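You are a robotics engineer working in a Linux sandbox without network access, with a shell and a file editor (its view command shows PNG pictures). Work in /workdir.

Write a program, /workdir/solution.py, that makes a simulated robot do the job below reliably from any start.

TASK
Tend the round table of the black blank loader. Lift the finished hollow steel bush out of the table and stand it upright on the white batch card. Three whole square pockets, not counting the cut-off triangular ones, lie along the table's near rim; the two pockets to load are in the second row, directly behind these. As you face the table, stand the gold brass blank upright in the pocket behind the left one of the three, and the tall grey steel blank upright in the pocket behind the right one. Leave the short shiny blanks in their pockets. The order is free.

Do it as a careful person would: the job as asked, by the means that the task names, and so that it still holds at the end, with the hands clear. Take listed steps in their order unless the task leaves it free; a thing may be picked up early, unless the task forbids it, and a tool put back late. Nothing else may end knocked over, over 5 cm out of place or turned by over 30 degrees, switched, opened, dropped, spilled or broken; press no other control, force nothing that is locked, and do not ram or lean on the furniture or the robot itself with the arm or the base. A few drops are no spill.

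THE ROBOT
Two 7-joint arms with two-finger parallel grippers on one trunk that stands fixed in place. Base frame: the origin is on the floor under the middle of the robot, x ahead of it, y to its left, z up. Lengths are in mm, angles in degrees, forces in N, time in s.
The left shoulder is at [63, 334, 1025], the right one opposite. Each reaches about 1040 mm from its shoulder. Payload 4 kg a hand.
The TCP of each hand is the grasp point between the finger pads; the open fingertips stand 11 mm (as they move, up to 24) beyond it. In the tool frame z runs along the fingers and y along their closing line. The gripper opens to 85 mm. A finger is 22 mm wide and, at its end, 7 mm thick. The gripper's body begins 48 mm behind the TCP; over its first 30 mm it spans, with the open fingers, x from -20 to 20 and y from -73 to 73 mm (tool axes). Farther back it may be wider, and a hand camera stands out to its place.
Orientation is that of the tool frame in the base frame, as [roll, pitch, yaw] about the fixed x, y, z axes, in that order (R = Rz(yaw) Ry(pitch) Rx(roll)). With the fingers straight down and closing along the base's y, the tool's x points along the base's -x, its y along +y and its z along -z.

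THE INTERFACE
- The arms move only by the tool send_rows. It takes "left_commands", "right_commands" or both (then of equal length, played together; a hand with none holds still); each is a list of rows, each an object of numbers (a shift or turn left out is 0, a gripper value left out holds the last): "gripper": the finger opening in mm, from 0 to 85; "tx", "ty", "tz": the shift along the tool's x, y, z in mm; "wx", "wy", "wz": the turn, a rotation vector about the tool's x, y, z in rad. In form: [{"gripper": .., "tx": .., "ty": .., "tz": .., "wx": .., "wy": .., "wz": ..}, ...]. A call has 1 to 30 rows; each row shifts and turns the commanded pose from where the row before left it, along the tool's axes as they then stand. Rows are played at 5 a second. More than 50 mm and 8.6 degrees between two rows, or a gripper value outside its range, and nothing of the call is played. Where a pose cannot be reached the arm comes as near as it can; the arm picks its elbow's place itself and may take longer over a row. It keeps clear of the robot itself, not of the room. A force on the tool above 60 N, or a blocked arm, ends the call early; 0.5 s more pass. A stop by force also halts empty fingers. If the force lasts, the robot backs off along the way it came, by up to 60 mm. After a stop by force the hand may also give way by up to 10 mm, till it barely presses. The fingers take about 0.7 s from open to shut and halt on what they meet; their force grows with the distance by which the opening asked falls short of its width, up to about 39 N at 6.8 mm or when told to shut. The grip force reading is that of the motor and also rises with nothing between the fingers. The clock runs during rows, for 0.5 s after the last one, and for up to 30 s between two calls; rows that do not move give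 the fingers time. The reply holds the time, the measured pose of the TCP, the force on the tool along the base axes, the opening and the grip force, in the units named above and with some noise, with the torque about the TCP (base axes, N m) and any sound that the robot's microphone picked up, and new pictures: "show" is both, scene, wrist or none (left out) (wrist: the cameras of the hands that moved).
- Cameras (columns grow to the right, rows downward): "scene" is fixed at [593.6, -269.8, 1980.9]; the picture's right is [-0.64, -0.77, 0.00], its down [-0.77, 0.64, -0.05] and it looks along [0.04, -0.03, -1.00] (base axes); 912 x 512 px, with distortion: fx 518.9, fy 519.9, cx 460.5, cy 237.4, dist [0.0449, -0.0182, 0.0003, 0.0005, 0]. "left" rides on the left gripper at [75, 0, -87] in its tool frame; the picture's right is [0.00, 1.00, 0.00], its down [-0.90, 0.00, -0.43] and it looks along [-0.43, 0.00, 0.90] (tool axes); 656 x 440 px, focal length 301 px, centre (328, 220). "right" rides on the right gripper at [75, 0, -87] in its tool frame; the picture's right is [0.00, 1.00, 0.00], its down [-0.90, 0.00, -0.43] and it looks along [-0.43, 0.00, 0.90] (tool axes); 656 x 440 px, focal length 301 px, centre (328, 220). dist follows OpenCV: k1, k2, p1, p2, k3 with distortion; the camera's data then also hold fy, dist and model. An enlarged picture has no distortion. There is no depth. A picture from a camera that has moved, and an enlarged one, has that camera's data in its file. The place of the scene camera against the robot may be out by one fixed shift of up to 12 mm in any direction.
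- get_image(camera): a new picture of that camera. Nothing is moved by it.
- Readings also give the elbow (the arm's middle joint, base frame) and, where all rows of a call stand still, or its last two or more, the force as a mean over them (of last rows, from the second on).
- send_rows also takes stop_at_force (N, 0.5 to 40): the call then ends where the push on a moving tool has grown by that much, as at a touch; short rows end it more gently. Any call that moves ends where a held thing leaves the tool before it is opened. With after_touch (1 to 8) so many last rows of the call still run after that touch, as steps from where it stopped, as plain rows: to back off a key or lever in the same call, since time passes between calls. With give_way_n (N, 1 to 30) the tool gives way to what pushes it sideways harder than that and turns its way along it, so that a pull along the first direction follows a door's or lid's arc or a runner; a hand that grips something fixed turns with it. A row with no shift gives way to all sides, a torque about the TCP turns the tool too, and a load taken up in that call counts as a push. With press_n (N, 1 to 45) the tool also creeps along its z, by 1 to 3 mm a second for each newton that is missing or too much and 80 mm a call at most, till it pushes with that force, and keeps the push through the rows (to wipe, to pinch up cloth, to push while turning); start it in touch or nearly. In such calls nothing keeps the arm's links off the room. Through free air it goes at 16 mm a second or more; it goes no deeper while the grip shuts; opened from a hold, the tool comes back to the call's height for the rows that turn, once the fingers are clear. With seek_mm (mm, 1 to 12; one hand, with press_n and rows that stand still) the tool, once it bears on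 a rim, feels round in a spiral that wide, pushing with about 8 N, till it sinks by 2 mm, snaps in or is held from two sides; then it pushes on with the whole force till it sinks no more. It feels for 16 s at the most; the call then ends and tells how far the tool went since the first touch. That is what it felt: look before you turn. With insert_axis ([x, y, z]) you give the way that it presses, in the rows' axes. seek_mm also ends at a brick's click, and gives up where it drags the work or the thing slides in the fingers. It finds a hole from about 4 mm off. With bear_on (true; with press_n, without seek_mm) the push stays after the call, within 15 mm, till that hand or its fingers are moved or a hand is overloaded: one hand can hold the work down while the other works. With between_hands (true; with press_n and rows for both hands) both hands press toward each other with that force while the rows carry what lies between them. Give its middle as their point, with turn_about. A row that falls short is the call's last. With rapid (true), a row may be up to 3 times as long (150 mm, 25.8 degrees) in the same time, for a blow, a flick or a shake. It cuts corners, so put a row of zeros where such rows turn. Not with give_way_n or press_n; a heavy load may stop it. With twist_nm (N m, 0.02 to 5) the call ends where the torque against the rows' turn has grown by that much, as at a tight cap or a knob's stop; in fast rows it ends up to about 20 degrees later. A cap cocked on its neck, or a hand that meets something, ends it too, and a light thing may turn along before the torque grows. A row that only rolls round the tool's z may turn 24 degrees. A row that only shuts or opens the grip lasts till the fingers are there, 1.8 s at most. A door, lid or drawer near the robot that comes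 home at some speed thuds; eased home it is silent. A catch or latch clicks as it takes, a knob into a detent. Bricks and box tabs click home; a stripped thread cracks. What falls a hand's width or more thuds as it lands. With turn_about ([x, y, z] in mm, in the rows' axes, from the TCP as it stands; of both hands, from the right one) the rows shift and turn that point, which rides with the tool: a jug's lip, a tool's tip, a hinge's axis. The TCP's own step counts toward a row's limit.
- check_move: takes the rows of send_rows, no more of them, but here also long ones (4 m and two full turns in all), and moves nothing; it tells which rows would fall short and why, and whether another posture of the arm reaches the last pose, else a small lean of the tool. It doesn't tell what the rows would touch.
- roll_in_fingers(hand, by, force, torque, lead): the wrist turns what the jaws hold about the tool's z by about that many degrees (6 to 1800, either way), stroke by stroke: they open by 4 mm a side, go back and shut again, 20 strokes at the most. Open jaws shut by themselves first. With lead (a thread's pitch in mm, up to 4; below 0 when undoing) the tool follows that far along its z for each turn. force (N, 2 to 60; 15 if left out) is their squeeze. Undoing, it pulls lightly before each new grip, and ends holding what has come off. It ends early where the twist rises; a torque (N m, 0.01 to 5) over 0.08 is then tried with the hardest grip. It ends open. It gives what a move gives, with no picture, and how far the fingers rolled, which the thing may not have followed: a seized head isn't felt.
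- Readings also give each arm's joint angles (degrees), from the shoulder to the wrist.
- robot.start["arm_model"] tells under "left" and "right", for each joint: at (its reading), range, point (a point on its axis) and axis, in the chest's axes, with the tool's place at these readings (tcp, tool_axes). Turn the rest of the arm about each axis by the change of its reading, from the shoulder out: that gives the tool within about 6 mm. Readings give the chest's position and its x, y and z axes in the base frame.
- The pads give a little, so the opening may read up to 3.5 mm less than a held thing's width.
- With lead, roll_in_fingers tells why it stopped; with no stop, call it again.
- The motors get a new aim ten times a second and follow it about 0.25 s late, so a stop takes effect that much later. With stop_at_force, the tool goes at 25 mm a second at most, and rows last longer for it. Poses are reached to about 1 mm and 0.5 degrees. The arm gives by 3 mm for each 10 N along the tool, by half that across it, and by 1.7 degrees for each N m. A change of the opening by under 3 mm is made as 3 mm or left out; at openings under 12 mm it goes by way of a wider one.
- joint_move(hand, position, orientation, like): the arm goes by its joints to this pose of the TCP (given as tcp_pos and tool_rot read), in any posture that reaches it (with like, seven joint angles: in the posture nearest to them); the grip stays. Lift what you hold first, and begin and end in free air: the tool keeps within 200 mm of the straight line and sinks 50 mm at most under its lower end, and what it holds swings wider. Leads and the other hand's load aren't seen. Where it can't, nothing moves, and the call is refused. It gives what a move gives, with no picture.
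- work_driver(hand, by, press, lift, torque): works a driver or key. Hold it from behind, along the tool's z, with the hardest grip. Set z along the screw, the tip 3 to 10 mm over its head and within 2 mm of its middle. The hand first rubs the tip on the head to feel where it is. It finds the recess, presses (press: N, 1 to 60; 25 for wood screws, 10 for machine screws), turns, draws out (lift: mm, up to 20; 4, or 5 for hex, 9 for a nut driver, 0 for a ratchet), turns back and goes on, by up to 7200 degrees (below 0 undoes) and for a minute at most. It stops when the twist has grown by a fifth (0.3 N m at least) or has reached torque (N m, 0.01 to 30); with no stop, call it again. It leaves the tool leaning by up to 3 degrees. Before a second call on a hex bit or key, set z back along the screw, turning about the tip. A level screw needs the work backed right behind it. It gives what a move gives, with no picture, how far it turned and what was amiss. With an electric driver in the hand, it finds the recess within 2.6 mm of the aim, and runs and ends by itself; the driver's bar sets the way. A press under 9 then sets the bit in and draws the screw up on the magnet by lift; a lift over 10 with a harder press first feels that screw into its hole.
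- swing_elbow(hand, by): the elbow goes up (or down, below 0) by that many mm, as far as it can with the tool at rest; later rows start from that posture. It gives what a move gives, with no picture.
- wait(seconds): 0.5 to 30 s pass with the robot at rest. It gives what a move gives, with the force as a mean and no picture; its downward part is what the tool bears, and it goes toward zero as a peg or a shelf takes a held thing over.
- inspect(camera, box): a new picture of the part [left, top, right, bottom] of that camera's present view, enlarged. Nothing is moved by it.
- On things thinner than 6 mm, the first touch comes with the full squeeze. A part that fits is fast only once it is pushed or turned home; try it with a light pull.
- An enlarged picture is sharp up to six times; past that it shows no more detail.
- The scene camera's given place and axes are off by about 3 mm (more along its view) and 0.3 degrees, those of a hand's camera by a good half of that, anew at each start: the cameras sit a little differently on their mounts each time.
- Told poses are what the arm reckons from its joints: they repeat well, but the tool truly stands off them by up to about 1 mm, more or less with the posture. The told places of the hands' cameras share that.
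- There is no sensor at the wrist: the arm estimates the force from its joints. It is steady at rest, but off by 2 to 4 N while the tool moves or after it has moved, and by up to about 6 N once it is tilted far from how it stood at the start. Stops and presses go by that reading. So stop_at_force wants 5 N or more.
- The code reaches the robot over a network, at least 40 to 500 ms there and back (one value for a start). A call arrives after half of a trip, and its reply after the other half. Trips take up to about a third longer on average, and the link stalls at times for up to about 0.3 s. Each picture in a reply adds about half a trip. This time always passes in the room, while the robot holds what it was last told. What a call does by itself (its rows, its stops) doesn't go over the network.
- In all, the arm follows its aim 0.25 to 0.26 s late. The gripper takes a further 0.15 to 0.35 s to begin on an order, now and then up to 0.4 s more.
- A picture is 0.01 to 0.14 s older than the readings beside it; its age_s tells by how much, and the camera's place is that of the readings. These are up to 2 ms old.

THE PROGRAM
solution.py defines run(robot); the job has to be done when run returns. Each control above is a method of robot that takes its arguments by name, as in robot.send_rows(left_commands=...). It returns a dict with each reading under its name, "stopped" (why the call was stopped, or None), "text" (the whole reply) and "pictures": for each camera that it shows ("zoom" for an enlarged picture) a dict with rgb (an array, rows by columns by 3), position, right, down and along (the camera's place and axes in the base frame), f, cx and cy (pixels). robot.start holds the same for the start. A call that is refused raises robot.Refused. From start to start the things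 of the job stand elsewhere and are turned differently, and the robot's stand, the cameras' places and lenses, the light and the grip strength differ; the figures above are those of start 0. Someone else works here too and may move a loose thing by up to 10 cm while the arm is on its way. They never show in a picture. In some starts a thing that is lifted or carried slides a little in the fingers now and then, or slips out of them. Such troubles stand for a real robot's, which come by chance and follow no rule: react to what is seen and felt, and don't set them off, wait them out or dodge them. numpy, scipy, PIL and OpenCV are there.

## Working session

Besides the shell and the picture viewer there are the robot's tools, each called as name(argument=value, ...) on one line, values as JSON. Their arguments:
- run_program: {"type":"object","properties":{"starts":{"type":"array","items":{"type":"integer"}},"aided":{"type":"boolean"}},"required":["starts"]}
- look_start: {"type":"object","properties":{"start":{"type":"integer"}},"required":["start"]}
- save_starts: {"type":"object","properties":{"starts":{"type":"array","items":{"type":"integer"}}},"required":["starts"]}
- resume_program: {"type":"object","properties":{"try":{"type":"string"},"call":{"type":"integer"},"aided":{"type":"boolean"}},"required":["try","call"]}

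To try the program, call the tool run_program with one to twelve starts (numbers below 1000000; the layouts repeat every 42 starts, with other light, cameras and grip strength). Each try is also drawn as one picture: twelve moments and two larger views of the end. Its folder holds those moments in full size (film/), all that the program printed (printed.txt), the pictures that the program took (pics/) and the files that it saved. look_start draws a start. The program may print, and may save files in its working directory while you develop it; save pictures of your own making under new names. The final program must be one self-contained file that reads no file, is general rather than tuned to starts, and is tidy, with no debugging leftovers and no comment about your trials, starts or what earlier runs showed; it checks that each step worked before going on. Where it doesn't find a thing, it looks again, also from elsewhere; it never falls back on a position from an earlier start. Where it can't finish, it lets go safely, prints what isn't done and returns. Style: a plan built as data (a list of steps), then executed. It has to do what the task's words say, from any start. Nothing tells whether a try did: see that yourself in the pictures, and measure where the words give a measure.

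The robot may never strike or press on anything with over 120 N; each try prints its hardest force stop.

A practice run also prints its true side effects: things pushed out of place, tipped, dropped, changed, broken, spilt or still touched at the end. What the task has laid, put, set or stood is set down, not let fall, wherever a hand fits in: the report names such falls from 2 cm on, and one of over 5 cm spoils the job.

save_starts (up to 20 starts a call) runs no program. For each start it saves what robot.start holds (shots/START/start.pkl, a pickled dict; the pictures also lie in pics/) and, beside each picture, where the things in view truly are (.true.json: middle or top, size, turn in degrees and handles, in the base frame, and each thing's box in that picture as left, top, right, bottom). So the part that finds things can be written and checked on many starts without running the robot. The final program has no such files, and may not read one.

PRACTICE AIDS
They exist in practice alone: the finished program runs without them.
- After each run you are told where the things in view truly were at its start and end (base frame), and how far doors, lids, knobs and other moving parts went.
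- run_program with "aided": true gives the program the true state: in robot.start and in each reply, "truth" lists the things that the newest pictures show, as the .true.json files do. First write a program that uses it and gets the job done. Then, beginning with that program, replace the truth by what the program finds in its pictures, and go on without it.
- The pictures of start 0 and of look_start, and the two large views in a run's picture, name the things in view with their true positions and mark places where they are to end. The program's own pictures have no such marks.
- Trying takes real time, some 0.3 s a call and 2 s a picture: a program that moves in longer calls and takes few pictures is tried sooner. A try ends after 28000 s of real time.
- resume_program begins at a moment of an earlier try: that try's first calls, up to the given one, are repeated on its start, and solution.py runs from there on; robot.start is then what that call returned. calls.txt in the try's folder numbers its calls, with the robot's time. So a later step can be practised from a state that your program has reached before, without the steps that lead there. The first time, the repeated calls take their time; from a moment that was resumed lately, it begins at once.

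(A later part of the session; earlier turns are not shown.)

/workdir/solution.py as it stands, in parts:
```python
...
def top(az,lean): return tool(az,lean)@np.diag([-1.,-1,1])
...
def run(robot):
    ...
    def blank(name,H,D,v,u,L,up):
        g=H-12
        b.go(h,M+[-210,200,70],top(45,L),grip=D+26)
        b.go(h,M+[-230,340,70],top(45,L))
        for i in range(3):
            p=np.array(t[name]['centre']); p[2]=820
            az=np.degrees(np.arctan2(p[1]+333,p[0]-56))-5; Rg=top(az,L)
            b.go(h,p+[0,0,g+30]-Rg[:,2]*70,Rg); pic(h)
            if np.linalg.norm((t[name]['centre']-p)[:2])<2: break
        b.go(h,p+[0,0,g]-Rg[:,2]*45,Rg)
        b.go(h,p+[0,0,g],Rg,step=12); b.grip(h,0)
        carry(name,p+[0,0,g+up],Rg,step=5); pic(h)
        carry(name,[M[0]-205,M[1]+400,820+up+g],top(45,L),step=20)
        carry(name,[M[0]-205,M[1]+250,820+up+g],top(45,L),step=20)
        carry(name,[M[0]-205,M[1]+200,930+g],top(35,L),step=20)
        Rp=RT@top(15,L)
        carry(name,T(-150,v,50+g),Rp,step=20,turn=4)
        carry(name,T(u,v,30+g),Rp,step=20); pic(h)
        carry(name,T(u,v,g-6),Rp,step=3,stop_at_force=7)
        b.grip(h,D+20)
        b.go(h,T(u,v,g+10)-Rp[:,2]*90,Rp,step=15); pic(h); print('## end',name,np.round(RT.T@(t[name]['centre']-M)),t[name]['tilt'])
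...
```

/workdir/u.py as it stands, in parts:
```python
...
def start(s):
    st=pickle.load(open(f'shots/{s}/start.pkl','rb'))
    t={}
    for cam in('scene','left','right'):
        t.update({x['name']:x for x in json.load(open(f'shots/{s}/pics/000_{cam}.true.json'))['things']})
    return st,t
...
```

View /workdir/v/a.png

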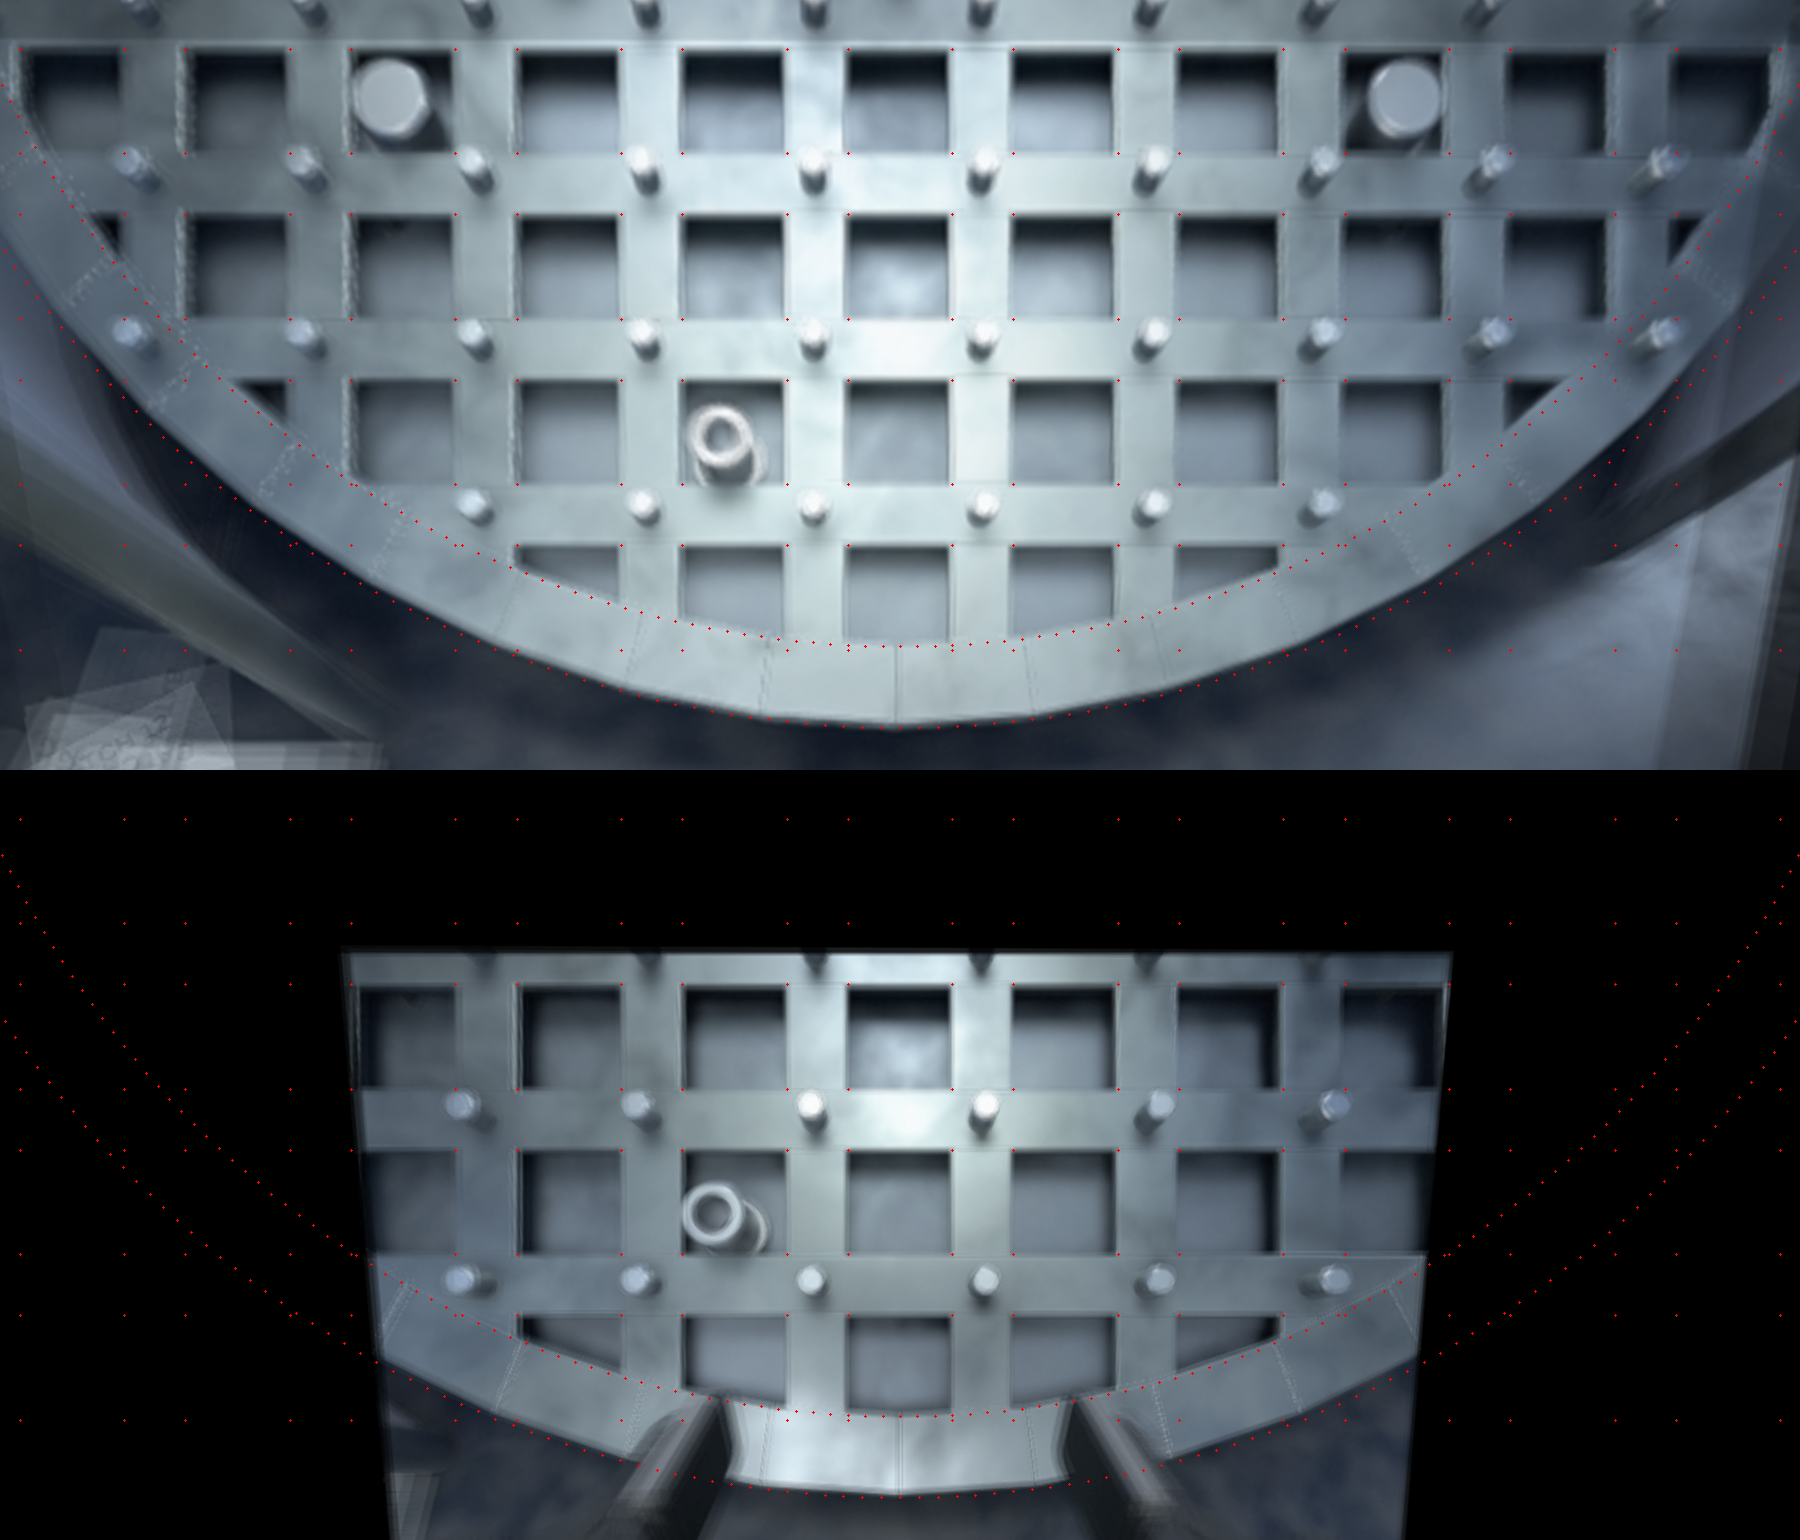

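```bash
mkdir -p /workdir/src; cd /workdir; cat > src/1_head.py <<'E'
"""Tend the blank loader: the bush goes onto the batch card, two blanks go into their pockets.

Lengths are in mm and angles in degrees. Once the loader is found, everything is reckoned in the
loader frame: its origin is on the floor of the middle pocket of the second row, x points level
into the loader, y to the left and z up. A part's pose is its foot, with z along its axis.
"""
from collections import namedtuple
from functools import lru_cache
from itertools import product

import cv2
import numpy as np
from scipy.ndimage import map_coordinates
from scipy.spatial.transform import Rotation

Part = namedtuple("Part", "name radius height bore flange gold")
STEEL = Part("steel blank", 20.0, 60.0, 0.0, 20.0, False)
BRASS = Part("brass blank", 15.0, 80.0, 0.0, 15.0, True)
BUSH = Part("bush", 16.0, 40.0, 10.0, 19.5, False)

# The loader's build. The round table slopes toward the robot; a grid plate with a pin on each
# crossing stands over its floor. A level ledge runs in front of it, a curved guard round its sides.
POCKET_HEIGHT = 916.0
SLOPE = 15.0
PITCH, POCKET_HALF = 92.0, 29.0
PLATE_TOP, PIN_TOP, PIN_RADIUS = 18.0, 34.0, 7.0
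RIM_CENTRE, RIM_OUTER, RIM_INNER = 414.0, 576.0, 531.0
LEDGE_TOP, LEDGE_FRONT, LEDGE_RIGHT, LEDGE_LEFT = -96.0, -255.0, -668.0, 859.0
GUARD_CENTRE, GUARD_RADIUS = 464.0, 686.0
POSTS, POST_RADIUS = ((-132.0, 338.0), (-5.0, -490.0)), 16.0
CARD_HALF, CARD_THICKNESS = np.array([63.5, 38.0]), 2.0
UP = np.array([0.0, 0.0, 1.0])


# ---------------------------------------------------------------- geometry

def unit(vectors):
    return vectors / np.maximum(np.linalg.norm(vectors, axis=-1, keepdims=True), 1e-9)


def turn(axes, degrees):
    return Rotation.from_euler(axes, degrees, degrees=True).as_matrix()


def frame(origin=(0.0, 0.0, 0.0), axes=np.eye(3)):
    pose = np.eye(4)
    pose[:3, :3], pose[:3, 3] = axes, origin
    return pose


def apply(pose, points):
    return np.asarray(points, float) @ pose[:3, :3].T + pose[:3, 3]


def inverse(pose):
    return frame(-pose[:3, :3].T @ pose[:3, 3], pose[:3, :3].T)


def angle_between(a, b):
    return np.degrees(np.arccos(np.clip(np.sum(unit(a) * unit(b), axis=-1), -1.0, 1.0)))


def standing(foot, axis=UP):
    """The pose at this foot whose z is tipped the shortest way onto the axis."""
    tip = unit(np.cross(UP, axis)) * np.radians(angle_between(UP, axis))
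    return frame(foot, Rotation.from_rotvec(tip).as_matrix())


def between(a, b, step, turn_step):
    """Evenly spaced poses from just after a up to b."""
    shift = b[:3, 3] - a[:3, 3]
    spin = Rotation.from_matrix(a[:3, :3].T @ b[:3, :3]).as_rotvec()
    count = int(max(np.linalg.norm(shift) / step, np.degrees(np.linalg.norm(spin)) / turn_step) - 1e-6) + 1
    return [frame(a[:3, 3] + shift * share, a[:3, :3] @ Rotation.from_rotvec(spin * share).as_matrix())
            for share in np.arange(1, count + 1) / count]


def lattice(*ranges):
    return np.stack(np.meshgrid(*ranges, indexing="ij"), -1).reshape(-1, len(ranges)).astype(float)


TABLE = frame(axes=turn("y", -SLOPE))
TABLE_UP = TABLE[:3, 2]


def on_table(points):
    """Loader coordinates as table coordinates: uphill, left, and height over the pockets' floor."""
    return np.asarray(points) @ TABLE[:3, :3]


def rim_distance(table_points):
    return np.hypot(table_points[..., 0] - RIM_CENTRE, table_points[..., 1])


def guard_distance(points):
    return np.hypot(points[..., 0] - GUARD_CENTRE, points[..., 1])


def off_grid(values):
    """Offset from the nearest pocket's middle."""
    return values - PITCH * np.round(values / PITCH)


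E
cat > src/2_vision.py <<'E'
# ---------------------------------------------------------------- vision

class View:
    """A picture with its camera, prepared for matching outlines whatever the light."""

    def __init__(self, picture, from_base, hidden=()):
        self.position = apply(from_base, picture["position"])
        self.axes = from_base[:3, :3] @ np.stack([picture[key] for key in ("right", "down", "along")], 1)
        self.focal, self.centre = picture["f"], np.array([picture["cx"], picture["cy"]]) - 0.5
        self.colour = cv2.GaussianBlur(np.log(np.asarray(picture["rgb"], np.float32) + 20.0), (0, 0), 1.0)
        self.open = np.ones(self.colour.shape[:2], np.uint8)
        for corners in hidden:
            pixels, depth = self.project(corners)
            if depth.min() > 5.0:
                cv2.fillConvexPoly(self.open, cv2.convexHull(pixels.astype(np.int32)), 0)
        self.light = self.colour.mean(2)
        self.yellow = self.colour[..., :2].mean(2) - self.colour[..., 2]
        layers = np.dstack([self.light, 0.5 * self.yellow])
        gx, gy = (cv2.Scharr(layers, cv2.CV_32F, *order) / 32.0 for order in ((1, 0), (0, 1)))
        energy = (gx * gx + gy * gy).sum(2)
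        scale = cv2.dilate(energy, np.ones((5, 5))) + 12.0 * np.percentile(energy, 25) + 1e-5
        # Each edge as a vector at twice its normal's angle, so that its sign plays no part.
        self.edges = np.dstack([(gx * gx - gy * gy).sum(2), (2 * gx * gy).sum(2)]) / scale[..., None]
        self.wide_edges = 1.6 * cv2.GaussianBlur(self.edges, (0, 0), 1.8)

    def project(self, points):
        local = (points - self.position) @ self.axes
        return self.centre + self.focal * local[..., :2] / np.maximum(local[..., 2:], 1.0), local[..., 2]

    def read(self, image, points):
        """The image's values at these points, and whether they are in sight."""
        pixels, depth = self.project(points)
        cells = np.rint(np.clip(pixels, 0, np.array(self.open.shape[::-1]) - 1)).astype(int)
        inside = (np.abs(cells - pixels).max(-1) < 0.6) & (depth > 1.0)
        return image[cells[..., 1], cells[..., 0]], inside & (self.open[cells[..., 1], cells[..., 0]] > 0)

    def match(self, points, tangents, weights, wide=False):
        """The share of each outline that runs along edges in the picture."""
        pixels = self.project(points)[0]
        along = unit(self.project(points + 0.1 * tangents)[0] - pixels)
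        edge, seen = self.read(self.wide_edges, points)
        if not wide:
            edge = np.stack([map_coordinates(self.edges[..., k], [pixels[..., 1], pixels[..., 0]], order=1)
                             for k in (0, 1)], -1)
        agreement = (edge[..., 0] * (along[..., 1] ** 2 - along[..., 0] ** 2)
                     - edge[..., 1] * 2 * along[..., 0] * along[..., 1])
        return (agreement * weights * seen).sum(-1) / np.sum(weights, -1)


def in_batches(score, guesses):
    return np.concatenate([score(guesses[i:i + 1000]) for i in range(0, len(guesses), 1000)])


def peaks(guesses, scores, spacing, count):
    """The best guesses, each at least the spacing from the better ones."""
    chosen = []
    while len(chosen) < count and len(guesses):
        chosen.append(guesses[np.argmax(scores)])
        apart = (np.abs(guesses - chosen[-1]) > spacing).any(1)
        guesses, scores = guesses[apart], scores[apart]
    return chosen


def climb(score, guess, steps):
    """Pattern search for the nearest summit of a score; a step of 0 keeps that parameter."""
    moves = lattice(*[(0.0, -step, step) if step else (0.0,) for step in steps])
    size = 1.0
    for _ in range(40):
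        scores = score(guess + size * moves)
        best = np.argmax(scores)
        guess = guess + size * moves[best]
        size *= 0.5 if best == 0 else 1.0
        if size < 0.1:
            break
    return scores[best], guess


def best_of(results):
    return max(results, key=lambda result: result[0], default=(0.0, None))


def table_outline():
    """Points and tangents of the near rim and of the pockets that it leaves whole or cuts off."""
    marks = []
    for row, column, side, shift in product(range(-1, 2), range(-3, 4), (-POCKET_HALF, POCKET_HALF), (-16, 0, 16)):
        marks.append((row * PITCH + side, column * PITCH + shift, PLATE_TOP, 0, 1, 0))
        marks.append((row * PITCH + shift, column * PITCH + side, PLATE_TOP, 1, 0, 0))
    marks = [mark for mark in marks if rim_distance(np.array(mark)) < RIM_INNER - 3]
    for arc in np.radians(np.linspace(-36, 36, 110)):
        marks.append((RIM_CENTRE - RIM_OUTER * np.cos(arc), RIM_OUTER * np.sin(arc), PLATE_TOP,
                      np.sin(arc), np.cos(arc), 0))
    marks = np.array(marks)
    return apply(TABLE, marks[:, :3]), apply(TABLE, marks[:, 3:])


def turned_about_z(points, degrees):
    """The points once for each of the angles."""
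    cos, sin = np.cos(np.radians(degrees))[:, None], np.sin(np.radians(degrees))[:, None]
    x, y, z = points.T
    return np.stack([cos * x - sin * y, sin * x + cos * y, z + 0 * cos], -1)


def find_loader(view, guess=None):
    """Score and (x, y, yaw) of the loader in a base-frame view; the rim tells the pockets apart."""
    points, tangents = table_outline()

    def score(places, wide=False, every=1):
        origins = np.c_[places[:, :2], np.full(len(places), POCKET_HEIGHT)]
        return view.match(origins[:, None] + turned_about_z(points[::every], places[:, 2]),
                          turned_about_z(tangents[::every], places[:, 2]), np.ones(len(points[::every])), wide)

    guesses = [guess]
    if guess is None:
        x, y = view.position[:2]
        places = lattice(x + np.arange(150, 520, 7), y + np.arange(-280, 281, 7), np.arange(-12, 13, 2))
        guesses = peaks(places, in_batches(lambda batch: score(batch, True, 3), places), (30, 30, 5), 8)
    guesses = [climb(lambda batch: score(batch, True), place, (3, 3, 1))[1] for place in guesses]
    return best_of(climb(score, place, (1, 1, 0.2)) for place in guesses)


def part_outline(part, middles, axes, eye):
    """Points, tangents and weights of the edges that the eye sees of a part in each of these poses."""
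    height = np.sum((eye - middles) * axes, -1, keepdims=True)
    outward = eye - middles - height * axes
    toward, across = unit(outward)[:, None], np.cross(axes, unit(outward))[:, None]
    limb = np.arccos(np.minimum(part.radius / np.maximum(np.linalg.norm(outward, axis=-1), 1e-6), 1.0))[:, None]
    middles, axes, half = middles[:, None], axes[:, None], part.height / 2
    pieces = []

    def ring(radius, level, count, near_side, weight):
        arcs = np.linspace(-np.pi, np.pi, count, endpoint=False)
        cos, sin = np.cos(arcs)[:, None], np.sin(arcs)[:, None]
        seen = (height * np.sign(level) > half) | (near_side & (np.abs(arcs) < limb))
        pieces.append((middles + level * axes + radius * (cos * toward + sin * across),
                       cos * across - sin * toward, weight * seen))

    ring(part.radius - 0.4, half - 0.4, 32, True, 1.0)
    ring(part.flange - 0.4, 0.4 - half, 32, True, np.where(height < -half, 1.0, 0.6))
    if part.bore:
        ring(part.bore, half, 20, False, 1.0)
        ring(part.bore, -half, 20, False, 1.0)
    side_on = np.linalg.norm(outward, axis=-1) / np.linalg.norm(eye - middles[:, 0], axis=-1)
    levels = np.linspace(-0.8 * half, 0.8 * half, 8)[:, None]
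    for sign in (-1, 1):
        points = middles + levels * axes + part.radius * (np.cos(limb)[..., None] * toward
                                                          + sign * np.sin(limb)[..., None] * across)
        weight = side_on[:, None] * (limb > 0) * np.full(len(levels), 0.4 * part.height / part.radius)
        pieces.append((points, np.broadcast_to(axes, points.shape), weight))
    return [np.concatenate(piece, 1) for piece in zip(*pieces)]


def has_colour(view, part, middles, axes):
    """How much of a part in each of these poses has the part's hue."""
    points = middles[:, None] + axes[:, None] * part.height * np.array([-0.3, 0.0, 0.25, 0.5])[:, None]
    yellow, seen = view.read(view.yellow, points)
    return (((yellow > 0.25) == part.gold) & seen).sum(1) / np.maximum(seen.sum(1), 1)


def part_score(view, part, middles, axes, wide=False):
    outline = part_outline(part, middles, axes, view.position)
    return view.match(*outline, wide) * np.minimum(1.0, 1.5 * has_colour(view, part, middles, axes))


def axis_of(states):
    """A part's state is its middle, its tilt toward a heading, its tilt across that, and the heading."""
    tilt, sway, heading = np.radians(states[..., 3:]).T
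    ahead, aside = np.sin(tilt) * np.cos(sway), np.sin(sway)
    return np.stack([ahead * np.cos(heading) - aside * np.sin(heading),
                     ahead * np.sin(heading) + aside * np.cos(heading), np.cos(tilt) * np.cos(sway)], -1)


Rest = namedtuple("Rest", "surface lying")
SURFACES = {"ledge": frame((0, 0, LEDGE_TOP)), "pocket": TABLE, "plate": TABLE @ frame((0, 0, PLATE_TOP))}
UPRIGHT = tuple(Rest(surface, False) for surface in SURFACES)
FALLEN = (Rest("ledge", True), Rest("plate", True))


def resting(part, rest, places):
    """Middles and axes of a part that rests in this way at these (x, y, heading) of the surface."""
    surface, heading = SURFACES[rest.surface], np.radians(places[:, 2])
    axes = np.c_[np.cos(heading), np.sin(heading), 0 * heading] if rest.lying else np.tile(UP, (len(places), 1))
    level = (part.radius + part.flange) / 2 if rest.lying else part.height / 2
    return apply(surface, np.c_[places[:, :2], np.full(len(places), level)]), axes @ surface[:3, :3].T


def can_rest(part, rest, places):
    if rest.surface == "ledge":
        between_posts = (places[:, 1] < POSTS[0][1]) & (places[:, 1] > POSTS[1][1])
        return ((places[:, 0] > LEDGE_FRONT) & (places[:, 1] > LEDGE_RIGHT) & (places[:, 1] < LEDGE_LEFT)
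                & (guard_distance(places) > np.where(between_posts, GUARD_RADIUS - 80, GUARD_RADIUS + 10)))
    if rest.surface == "plate":
        over_pocket = np.abs(off_grid(places[:, :2])).max(1) < POCKET_HALF - 4
        return (rim_distance(places) < RIM_OUTER) & (rest.lying | ~over_pocket | (rim_distance(places) > RIM_INNER))
    return ((np.abs(off_grid(places[:, :2])).max(1) < POCKET_HALF - part.radius + 5)
            & (rim_distance(places) < RIM_INNER - part.radius + 5))


def find_part(view, part, rests, near, reach):
    """Score, pose and way of resting of the best match for a part within reach of a point."""
    results = []
    step = np.clip(np.linalg.norm(view.position - near) * 2.4 / view.focal, 1.2, 4.0)
    for rest in rests:
        def score(places, wide=False, rest=rest):
            return part_score(view, part, *resting(part, rest, places), wide)

        x, y, _ = apply(inverse(SURFACES[rest.surface]), near)
        pace = step * (1.4 if rest.lying else 1.0)
        places = lattice(np.arange(max(x - reach, LEDGE_FRONT), min(x + reach, 1.5 * PITCH), pace),
                         np.arange(y - reach, y + reach, pace), [0.0])
        places = places[can_rest(part, rest, places)]
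        places = places[has_colour(view, part, *resting(part, rest, places)) > 0.2]
        if rest.lying:
            headings = np.arange(0, 360 if part.bore else 180, 10)
            places = (places[:, None] + lattice([0], [0], headings)).reshape(-1, 3)
        if not len(places):
            continue
        for place in peaks(places, in_batches(lambda batch: score(batch, True), places), (6, 6, 25), 5):
            value, place = climb(score, place, (pace / 2, pace / 2, 4 * rest.lying))
            (middle,), (axis,) = resting(part, rest, place[None])
            results.append((value, standing(middle - axis * part.height / 2, axis), rest))
    return max(results, key=lambda result: result[0], default=(0.0, None, None))


def find_card(view):
    """Score and pose of the white card, from the step in brightness along its border."""
    marks = [(x, side * CARD_HALF[1], 0, 0, side, 0) for x in np.linspace(-58, 58, 12) for side in (-1, 1)]
    marks += [(side * CARD_HALF[0], y, 0, side, 0, 0) for y in np.linspace(-33, 33, 8) for side in (-1, 1)]
    border, outward = np.split(np.array(marks, float), 2, axis=1)
    level = LEDGE_TOP + CARD_THICKNESS

    def score(places, width):
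        origins = np.c_[places[:, :2], np.full(len(places), level)][:, None]
        inner, inner_seen = view.read(view.light, origins + turned_about_z(border - width * outward, places[:, 2]))
        outer, outer_seen = view.read(view.light, origins + turned_about_z(border + width * outward, places[:, 2]))
        return (np.tanh((inner - outer) / 0.4) * (inner_seen & outer_seen)).mean(1)

    spots = lattice(np.arange(LEDGE_FRONT + 10, 100, 6), np.arange(LEDGE_RIGHT, LEDGE_LEFT, 6), [level])
    spots = spots[can_rest(BUSH, UPRIGHT[0], spots)]
    light, seen = view.read(view.light, spots[:, None] + lattice((-25, 0, 25), (-25, 0, 25), [0]))
    if not seen.any():
        return 0.0, None
    spots = spots[((light > np.median(light[seen]) + 0.35) & seen).sum(1) >= 3]
    places = (spots[:, None] * (1, 1, 0) + lattice([0], [0], np.arange(0, 180, 9))).reshape(-1, 3)
    if not len(places):
        return 0.0, None
    guesses = peaks(places, in_batches(lambda batch: score(batch, 7), places), (20, 20, 20), 4)
    value, place = best_of(climb(lambda batch: (score(batch, 2) + score(batch, 5)) / 2, guess, (3, 3, 3))
                           for guess in guesses)
    return value, frame((place[0], place[1], level), turn("z", place[2]))


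E
cat src/1_head.py src/2_vision.py > sol.py
cat > t1.py <<'E'
from u import *
import sol as S, glob, time
for s in (0,2,3,4,5,6,7,8,9,10,11,12):
    L=lambda k:pickle.load(open(f'runs/005_start{s}/p{k:02d}.pkl','rb'))
    st,t=start(s); O=np.array(t['first loading pocket']['top']); O[1]-=92
    t0=time.time(); a,p=S.find_loader(S.View(L(0),np.eye(4))); t1=time.time()-t0
    b,q=S.find_loader(S.View(L(2),np.eye(4)),p)
    print(s,'loader %.2f %.2f'%(a,b),np.round(p-[*O[:2],0],1),np.round(q-[*O[:2],0],1),'%.1fs'%t1)
    F=S.frame(-O); o=''
    for k,parts,near in((1,(S.STEEL,S.BRASS,S.BUSH),(-150,600,-60)),(0,(S.STEEL,S.BUSH),(-100,0,0)),(2,(S.STEEL,S.BUSH),(-100,0,0))):
        c=L(k); v=S.View(c,F); tr={x['name']:x for x in c['truth']}; tr={**t,**tr}
        for P in parts:
            sc,pose,rest=S.find_part(v,P,S.UPRIGHT,np.array(near,float),320)
            e=None if pose is None else np.round(S.apply(pose,(0,0,P.height/2))+O-tr[P.name if P.bore==0 else 'turned bush']['centre'])[:2]
            o+=f' {k}{P.name[:2]} {sc:.2f} {e if e is None or abs(e).max()<15 else "-"}'
        if k==1:
            sc,pose=S.find_card(v); o+=f' card {sc:.2f} {np.round(pose[:3,3]+O-tr["batch card"]["centre"])[:2]}'
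    print('  ',o)
E
time python3 t1.py
```

```text
0 loader 0.64 0.38 [ 1.2 -2.7  0.2] [ 2.4 -0.6 -0. ] 1.7s
    1st 0.50 [1. 0.] 1br 0.57 [1. 0.] 1bu 0.23 - card 0.92 [ 1. -1.] 0st 0.28 - 0bu 0.59 [ 1. -2.] 2st 0.37 - 2bu 0.56 [ 1. -2.]
2 loader 0.68 0.46 [-0.4  1.5 -0.2] [ 0.6 -0.  -0. ] 1.3s
    1st 0.53 [-1. -2.] 1br 0.63 [-0. -2.] 1bu 0.22 - card 0.84 [-2. -2.] 0st 0.30 - 0bu 0.55 [1. 1.] 2st 0.38 - 2bu 0.60 [1. 0.]
3 loader 0.63 0.38 [-2.6  0.9  0.1] [-0.8 -0.4  0.2] 1.5s
    1st 0.54 [-1. -1.] 1br 0.54 [-0. -2.] 1bu 0.30 - card 0.91 [ 0. -1.] 0st 0.22 - 0bu 0.53 [-1.  1.] 2st 0.35 - 2bu 0.59 [-1.  0.]
4 loader 0.60 0.32 [-2.   2.2 -0.2] [0.  0.3 0.1] 1.3s
    1st 0.64 [0. 0.] 1br 0.51 [1. 0.] 1bu 0.37 - card 0.98 [ 1. -0.] 0st 0.30 - 0bu 0.54 [-0.  2.] 2st 0.33 - 2bu 0.60 [-1.  1.]
5 loader 0.67 0.38 [1.  1.3 0. ] [ 1.2  3.1 -0.1] 1.2s
    1st 0.56 [0. 0.] 1br 0.59 [ 1. -1.] 1bu 0.19 - card 0.87 [ 1. -1.] 0st 0.27 - 0bu 0.57 [1. 2.] 2st 0.33 - 2bu 0.57 [0. 2.]
6 loader 0.67 0.48 [-1.6  1.2  0.2] [-1.8  1.6  0.2] 1.6s
    1st 0.65 [2. 1.] 1br 0.64 [2. 0.] 1bu 0.20 - card 0.96 [4. 1.] 0st 0.30 - 0bu 0.58 [0. 2.] 2st 0.38 - 2bu 0.61 [-1.  3.]
7 loader 0.64 0.28 [-2.  -1.1  0.2] [-0.8  0.1 -0.1] 1.6s
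    1st 0.68 [-2.  3.] 1br 0.64 [-3.  2.] 1bu 0.27 - card 0.99 [-1.  4.] 0st 0.26 - 0bu 0.56 [-2. -1.] 2st 0.39 - 2bu 0.59 [-2. -2.]
8 loader 0.69 0.39 [ 2.3  2.2 -0. ] [ 2.5  2.1 -0.1] 1.6s
    1st 0.59 [-2.  3.] 1br 0.64 [-2.  2.] 1bu 0.22 - card 0.99 [-2.  2.] 0st 0.26 - 0bu 0.56 [3. 2.] 2st 0.35 - 2bu 0.59 [2. 1.]
9 loader 0.64 0.43 [-1.   2.6 -0. ] [-0.5  1.5 -0. ] 1.6s
    1st 0.57 [-2.  0.] 1br 0.51 [-1. -0.] 1bu 0.39 - card 0.90 [-1. -2.] 0st 0.31 - 0bu 0.54 [-0.  2.] 2st 0.36 - 2bu 0.57 [-1.  1.]
10 loader 0.60 0.35 [-3.2  1.2  0.2] [-1.4  1.2  0.1] 1.6s
    1st 0.49 [-2.  3.] 1br 0.58 [-1.  1.] 1bu 0.25 - card 0.87 [-1.  2.] 0st 0.31 - 0bu 0.54 [-2.  1.] 2st 0.36 - 2bu 0.61 [-2.  0.]
11 loader 0.68 0.52 [-1.6  2.2 -0.2] [-0.1  1.6 -0.1] 1.7s
    1st 0.58 [-2. -0.] 1br 0.64 [ 0. -0.] 1bu 0.22 - card 0.95 [-1. -1.] 0st 0.27 - 0bu 0.60 [-0.  2.] 2st 0.35 - 2bu 0.59 [1. 2.]
12 loader 0.66 0.37 [ 2.3 -2.  -0. ] [ 2.9 -2.4 -0.1] 1.5s
    1st 0.59 [-2.  1.] 1br 0.51 [-1. -0.] 1bu 0.38 - card 0.98 [-0.  1.] 0st 0.25 - 0bu 0.58 [ 2. -2.] 2st 0.34 - 2bu 0.57 [ 2. -2.]
real	1m13.808s
user	1m10.881s
sys	0m2.103s
```

```bash
cd /workdir; python3 - <<'E'
s=open('src/2_vision.py').read()
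a=s.index('    def match(self'); b=s.index('def in_batches')
s=s[:a]+'''    def agreement(self, points, tangents, wide=False, offset=0.0):
        """For each point of an outline, from -1 to 1: whether an edge runs along it there."""
        pixels = self.project(points)[0]
        along = unit(self.project(points + 0.1 * tangents)[0] - pixels)
        edge, seen = self.read(self.wide_edges, points)
        if not wide:
            cells = [pixels[..., 1] + offset * along[..., 0], pixels[..., 0] - offset * along[..., 1]]
            edge = np.stack([map_coordinates(self.edges[..., k], cells, order=1) for k in (0, 1)], -1)
        aligned = (edge[..., 0] * (along[..., 1] ** 2 - along[..., 0] ** 2)
                   - edge[..., 1] * 2 * along[..., 0] * along[..., 1])
        return aligned * seen, np.linalg.norm(edge, axis=-1), seen

    def match(self, points, tangents, weights, wide=False):
        """A smooth score to fit outlines by."""
        return (self.agreement(points, tangents, wide)[0] * weights).sum(-1) / np.sum(weights, -1)

    def support(self, points, tangents, weights):
        """A strict score to believe outlines by: the share in sight that has a well-aligned edge."""
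        found = False
        for offset in (-1.5, -0.5, 0.5, 1.5):
            aligned, strength, seen = self.agreement(points, tangents, offset=offset)
            found = found | ((aligned > 0.2) & (aligned > 0.9 * strength))
        return (found * weights).sum(-1) / np.maximum((seen * weights).sum(-1), 0.75 * np.sum(weights, -1))


'''+s[b:]
a=s.index('def axis_of'); b=s.index('Rest = named')
s=s[:a]+'''def part_support(view, part, middles, axes):
    outline = part_outline(part, middles, axes, view.position)
    return view.support(*outline) * np.minimum(1.0, 1.5 * has_colour(view, part, middles, axes))


'''+s[b:]
s=s.replace('''            value, place = climb(score, place, (pace / 2, pace / 2, 4 * rest.lying))
            (middle,), (axis,) = resting(part, rest, place[None])
            results.append((value, standing(middle - axis * part.height / 2, axis), rest))
    return max(results, key=lambda result: result[0], default=(0.0, None, None))
''','''            value, place = climb(score, place, (pace / 2, pace / 2, 4 * rest.lying))
            middles, axes = resting(part, rest, place[None])
            value = (value + 2 * part_support(view, part, middles, axes)[0]) / 3
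            results.append((value, standing(middles[0] - axes[0] * part.height / 2, axes[0])))
    return best_of(results)


def find_held(view, part, held):
    """Score and pose of a part that was last at the given pose, in a tool-frame view.

    Between flat pads it can only slide along its axis, shift across it and swing about the closing line.
    """
    def poses(moves):
        swings = turn("y", moves[:, 2:])
        middles = apply(held, np.c_[moves[:, 1], np.zeros(len(moves)), part.height / 2 - moves[:, 0]])
        return np.einsum("nij,nj->ni", swings, middles), swings @ held[:3, 2]

    def doubt(moves):
        return np.tanh(np.abs(moves) / (3.0, 3.0, 8.0)) @ (0.02, 0.03, 0.05)

    def score(moves, wide=False):
        return part_score(view, part, *poses(moves), wide) - doubt(moves)

    moves = lattice(np.arange(-12, part.height * 0.7, 2.0), np.arange(-15, 18, 1.5), np.arange(-60, 61, 6))
    guesses = [np.zeros(3)] + peaks(moves, in_batches(lambda batch: score(batch, True), moves), (5, 3, 10), 6)
    _, move = best_of(climb(score, guess, (1.0, 0.5, 2.0)) for guess in guesses)
    swung = frame(axes=turn("y", move[2])) @ held @ frame((move[1], 0, -move[0]))
    return part_support(view, part, *poses(move[None]))[0], swung
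''')
s=s.replace('''    return best_of(climb(score, place, (1, 1, 0.2)) for place in guesses)''','''    return best_of(climb(score, place, (1, 1, 0.2)) for place in guesses)''')
open('src/2_vision.py','w').write(s)
E
cat > src/3_plan.py <<'E'
# ---------------------------------------------------------------- planning

SHOULDERS = {"left": (60.0, 333.0, 1025.0), "right": (60.0, -333.0, 1025.0)}
UPPER_ARM, FOREARM, WRIST_TO_TCP = 421.0, 314.0, 310.0
LANE = -203.0           # parts travel along this line of the ledge
CLEARANCE = 2.0         # least room round the hand
STAND_OFF = 80.0        # how far back along its fingers the hand waits and looks
SPINS = np.arange(-180.0, 180.0, 5.0)

# A stage is a straight stretch of a part's way; it ends with a look at the part in the fingers.
Stage = namedtuple("Stage", "poses pace touch")
Transfer = namedtuple("Transfer", "cost held stages")


def opening(part):
    return 2 * part.radius + 20.0


def hand_boxes(gap):
    """The hand as boxes in the tool frame: ranges of x, y and z, and how finely to sample them."""
    tip = np.sqrt(57.2 ** 2 - (gap / 2 - 5.2) ** 2) - 32.3
    finger = [(11, 0, 8, 0, 16, 8), (11, 0, 15, 16, 38, 11), (19, 2, 32, 38, 72, 13)]
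    boxes = [((-half, half), (side * (gap / 2 + inner), side * (gap / 2 + outer)), (tip - back, tip - front), grain)
             for side in (-1, 1) for half, inner, outer, front, back, grain in finger]
    return boxes + [((-20, 20), (-70, 70), (-100, -48), 14), ((-38, 38), (-22, 22), (-200, -85), 26),
                    ((-22, 22), (-38, 38), (-200, -85), 26), ((-60, -38), (-22, 22), (-122, -80), 15),
                    ((60, 98), (-23, 23), (-118, -78), 24), ((38, 78), (-46, 46), (-180, -125), 30),
                    ((-45, 45), (-45, 45), (-355, -200), 32)]


@lru_cache(None)
def hand_points(gap):
    return np.concatenate([lattice(*[np.linspace(a, b, int(np.ceil(abs(b - a) / grain)) + 1) for a, b in spans])
                           for *spans, grain in hand_boxes(gap)])


def distance_to_part(points, part, pose, radius):
    local = apply(inverse(pose), points)
    return np.maximum(np.hypot(local[..., 0], local[..., 1]) - radius,
                      np.abs(local[..., 2] - part.height / 2) - part.height / 2)


def room_at(points, others):
    """Room from points to the loader and to other parts, with allowances for all but the flat faces."""
    x, y, z = np.moveaxis(points, -1, 0)
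    table = on_table(points)
    from_pin = off_grid(table[..., :2] + PITCH / 2)
    has_pin = (table[..., 0] > -PITCH) & (rim_distance(table[..., :2] - from_pin) < RIM_OUTER - 18)
    pin = np.maximum(table[..., 2] - PIN_TOP, np.hypot(from_pin[..., 0], from_pin[..., 1]) - PIN_RADIUS - 3) - 1
    rooms = [np.maximum(z - LEDGE_TOP, LEDGE_FRONT - 5 - x),
             np.maximum(table[..., 2] - PLATE_TOP, rim_distance(table) - RIM_OUTER - 5),
             np.where(has_pin, pin, np.inf),
             np.where((y > POSTS[0][1]) | (y < POSTS[1][1]), GUARD_RADIUS, np.inf)]
    rooms[-1] = np.abs(guard_distance(points) - rooms[-1]) - 14
    rooms += [np.hypot(x - post_x, y - post_y) - POST_RADIUS - 10 for post_x, post_y in POSTS]
    rooms += [distance_to_part(points, part, pose, part.flange) - 5 for part, pose in others.items()]
    return np.minimum.reduce(rooms)


def hand_room(tools, gap, others):
    tools = np.asarray(tools)
    points = hand_points(round(gap)) @ tools[:, :3, :3].transpose(0, 2, 1) + tools[:, None, :3, 3]
    return room_at(points, others).min(1)


def strain(tools, shoulder, side):
    """How awkward each tool pose is for the arm, reckoned with its elbow up; infinite out of reach."""
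    pointing = tools[:, :3, 2]
    to_wrist = tools[:, :3, 3] - WRIST_TO_TCP * pointing - shoulder
    span = np.linalg.norm(to_wrist, axis=1)
    left = unit(np.cross(UP, to_wrist))
    drop = np.arccos(np.clip((FOREARM ** 2 + span ** 2 - UPPER_ARM ** 2) / (2 * FOREARM * span), -1, 1))[:, None]
    forearm = unit(to_wrist) * np.cos(drop) - np.cross(unit(to_wrist), left) * np.sin(drop)
    bend, roll = angle_between(forearm, pointing), angle_between(-left, tools[:, :3, 1])
    outward = (90 - angle_between(left, pointing)) * (1 if side == "left" else -1)
    cost = (np.exp((300 - span) / 20) + np.exp((span - 660) / 25) + np.exp((bend - 90) / 10)
            + ((outward - 15) / 70) ** 2 + (roll / 100) ** 4)
    return np.where((span > 262) & (span < 680) & (bend < 108) & (roll < 135) & (to_wrist[:, 0] > 120), cost, np.inf)


def backed_off(tool, distance):
    return tool @ frame((0, 0, -distance))


def over_table(pose):
    table = on_table(pose[:3, 3])
    return rim_distance(table) < RIM_OUTER + 10 and table[2] > -10


def in_pocket(pose):
    return over_table(pose) and on_table(pose[:3, 3])[2] < PLATE_TOP - 4


def has_fallen(pose):
    return angle_between(pose[:3, 2], TABLE_UP if over_table(pose) else UP) > 20


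def middle_of(part, pose):
    return apply(pose, (0, 0, part.height / 2))


def off_card(card, point):
    return np.max(np.abs(apply(inverse(card), point)[:2]) - CARD_HALF)


def table_pose(uphill, left, height):
    return TABLE @ frame((uphill, left, height))


def rim_middle(left):
    return RIM_CENTRE - np.sqrt(((RIM_OUTER + RIM_INNER) / 2) ** 2 - left ** 2)


def way_up(part, start):
    """Stages that free a part from where it rests, and turn it upright if it lies."""
    if has_fallen(start):
        middle = middle_of(part, start) + (0, 0, part.height / 2 + 5 + (20 if over_table(start) else 0))
        to_foot = frame((0, 0, -part.height / 2))
        raised = frame(middle, start[:3, :3])
        return [Stage([raised @ to_foot], 8, None),
                Stage([pose @ to_foot for pose in between(raised, frame(middle), 20, 8)], 15, None)]
    if not in_pocket(start):
        return []
    foot = on_table(start[:3, 3])
    centre = foot[:2] - off_grid(foot[:2])
    centre[0] += max(0.0, rim_distance(centre) + POCKET_HALF - RIM_INNER) / 2
    # A flange may reach under the plate, so the part goes to the pocket's middle first.
    return [Stage([table_pose(*foot[:2], 2), table_pose(*centre, 3)], 3, None),
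            Stage([table_pose(*centre, PLATE_TOP + 8)], 5, 14)]


def way_along_ledge(part, start, end, others, card):
    """Stages along the lane: low over the ledge, over anything in the way, short near the card."""
    corners = [start, end]
    sense = np.sign(end[1] - start[1])
    slants = [abs(point[0] - LANE) for point in corners]
    if abs(end[1] - start[1]) > sum(slants):
        corners[1:1] = [(LANE, start[1] + sense * slants[0]), (LANE, end[1] - sense * slants[1])]
    corners = np.array(corners)
    run = np.r_[0, np.cumsum(np.linalg.norm(np.diff(corners, axis=0), axis=1))]
    marks = np.linspace(0, run[-1], int(np.ceil(run[-1] / 20)) + 1)
    spots = np.c_[np.interp(marks, run, corners[:, 0]), np.interp(marks, run, corners[:, 1]),
                  np.full(len(marks), LEDGE_TOP + (12 if part.bore else 22))]
    for other, pose in others.items():
        middle = middle_of(other, pose)
        extent = other.height / 2 if has_fallen(pose) else other.flange
        close = np.linalg.norm(spots[:, :2] - middle[:2], axis=1) < extent + part.flange + 25
        if close.any() and not over_table(pose):
            close = np.convolve(close, np.ones(3))[1:-1] > 0
            spots[close, 2] = np.maximum(spots[close, 2], 2 * middle[2] - LEDGE_TOP + 15)
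    stages, poses = [], []
    for index, spot in enumerate(spots):
        poses.append(frame(spot))
        limit = 2 if off_card(card, spot) < part.flange + 20 else 6
        if index in (0, len(spots) - 1) or len(poses) >= limit:
            stages.append(Stage(poses, 21 if index else 12, None))
            poses = []
    return stages


def way(part, start, goal, others, card):
    """The stages from where a part is to just over its goal. On the table it goes between the pins."""
    stages = way_up(part, start)
    here = stages[-1].poses[-1] if stages else start
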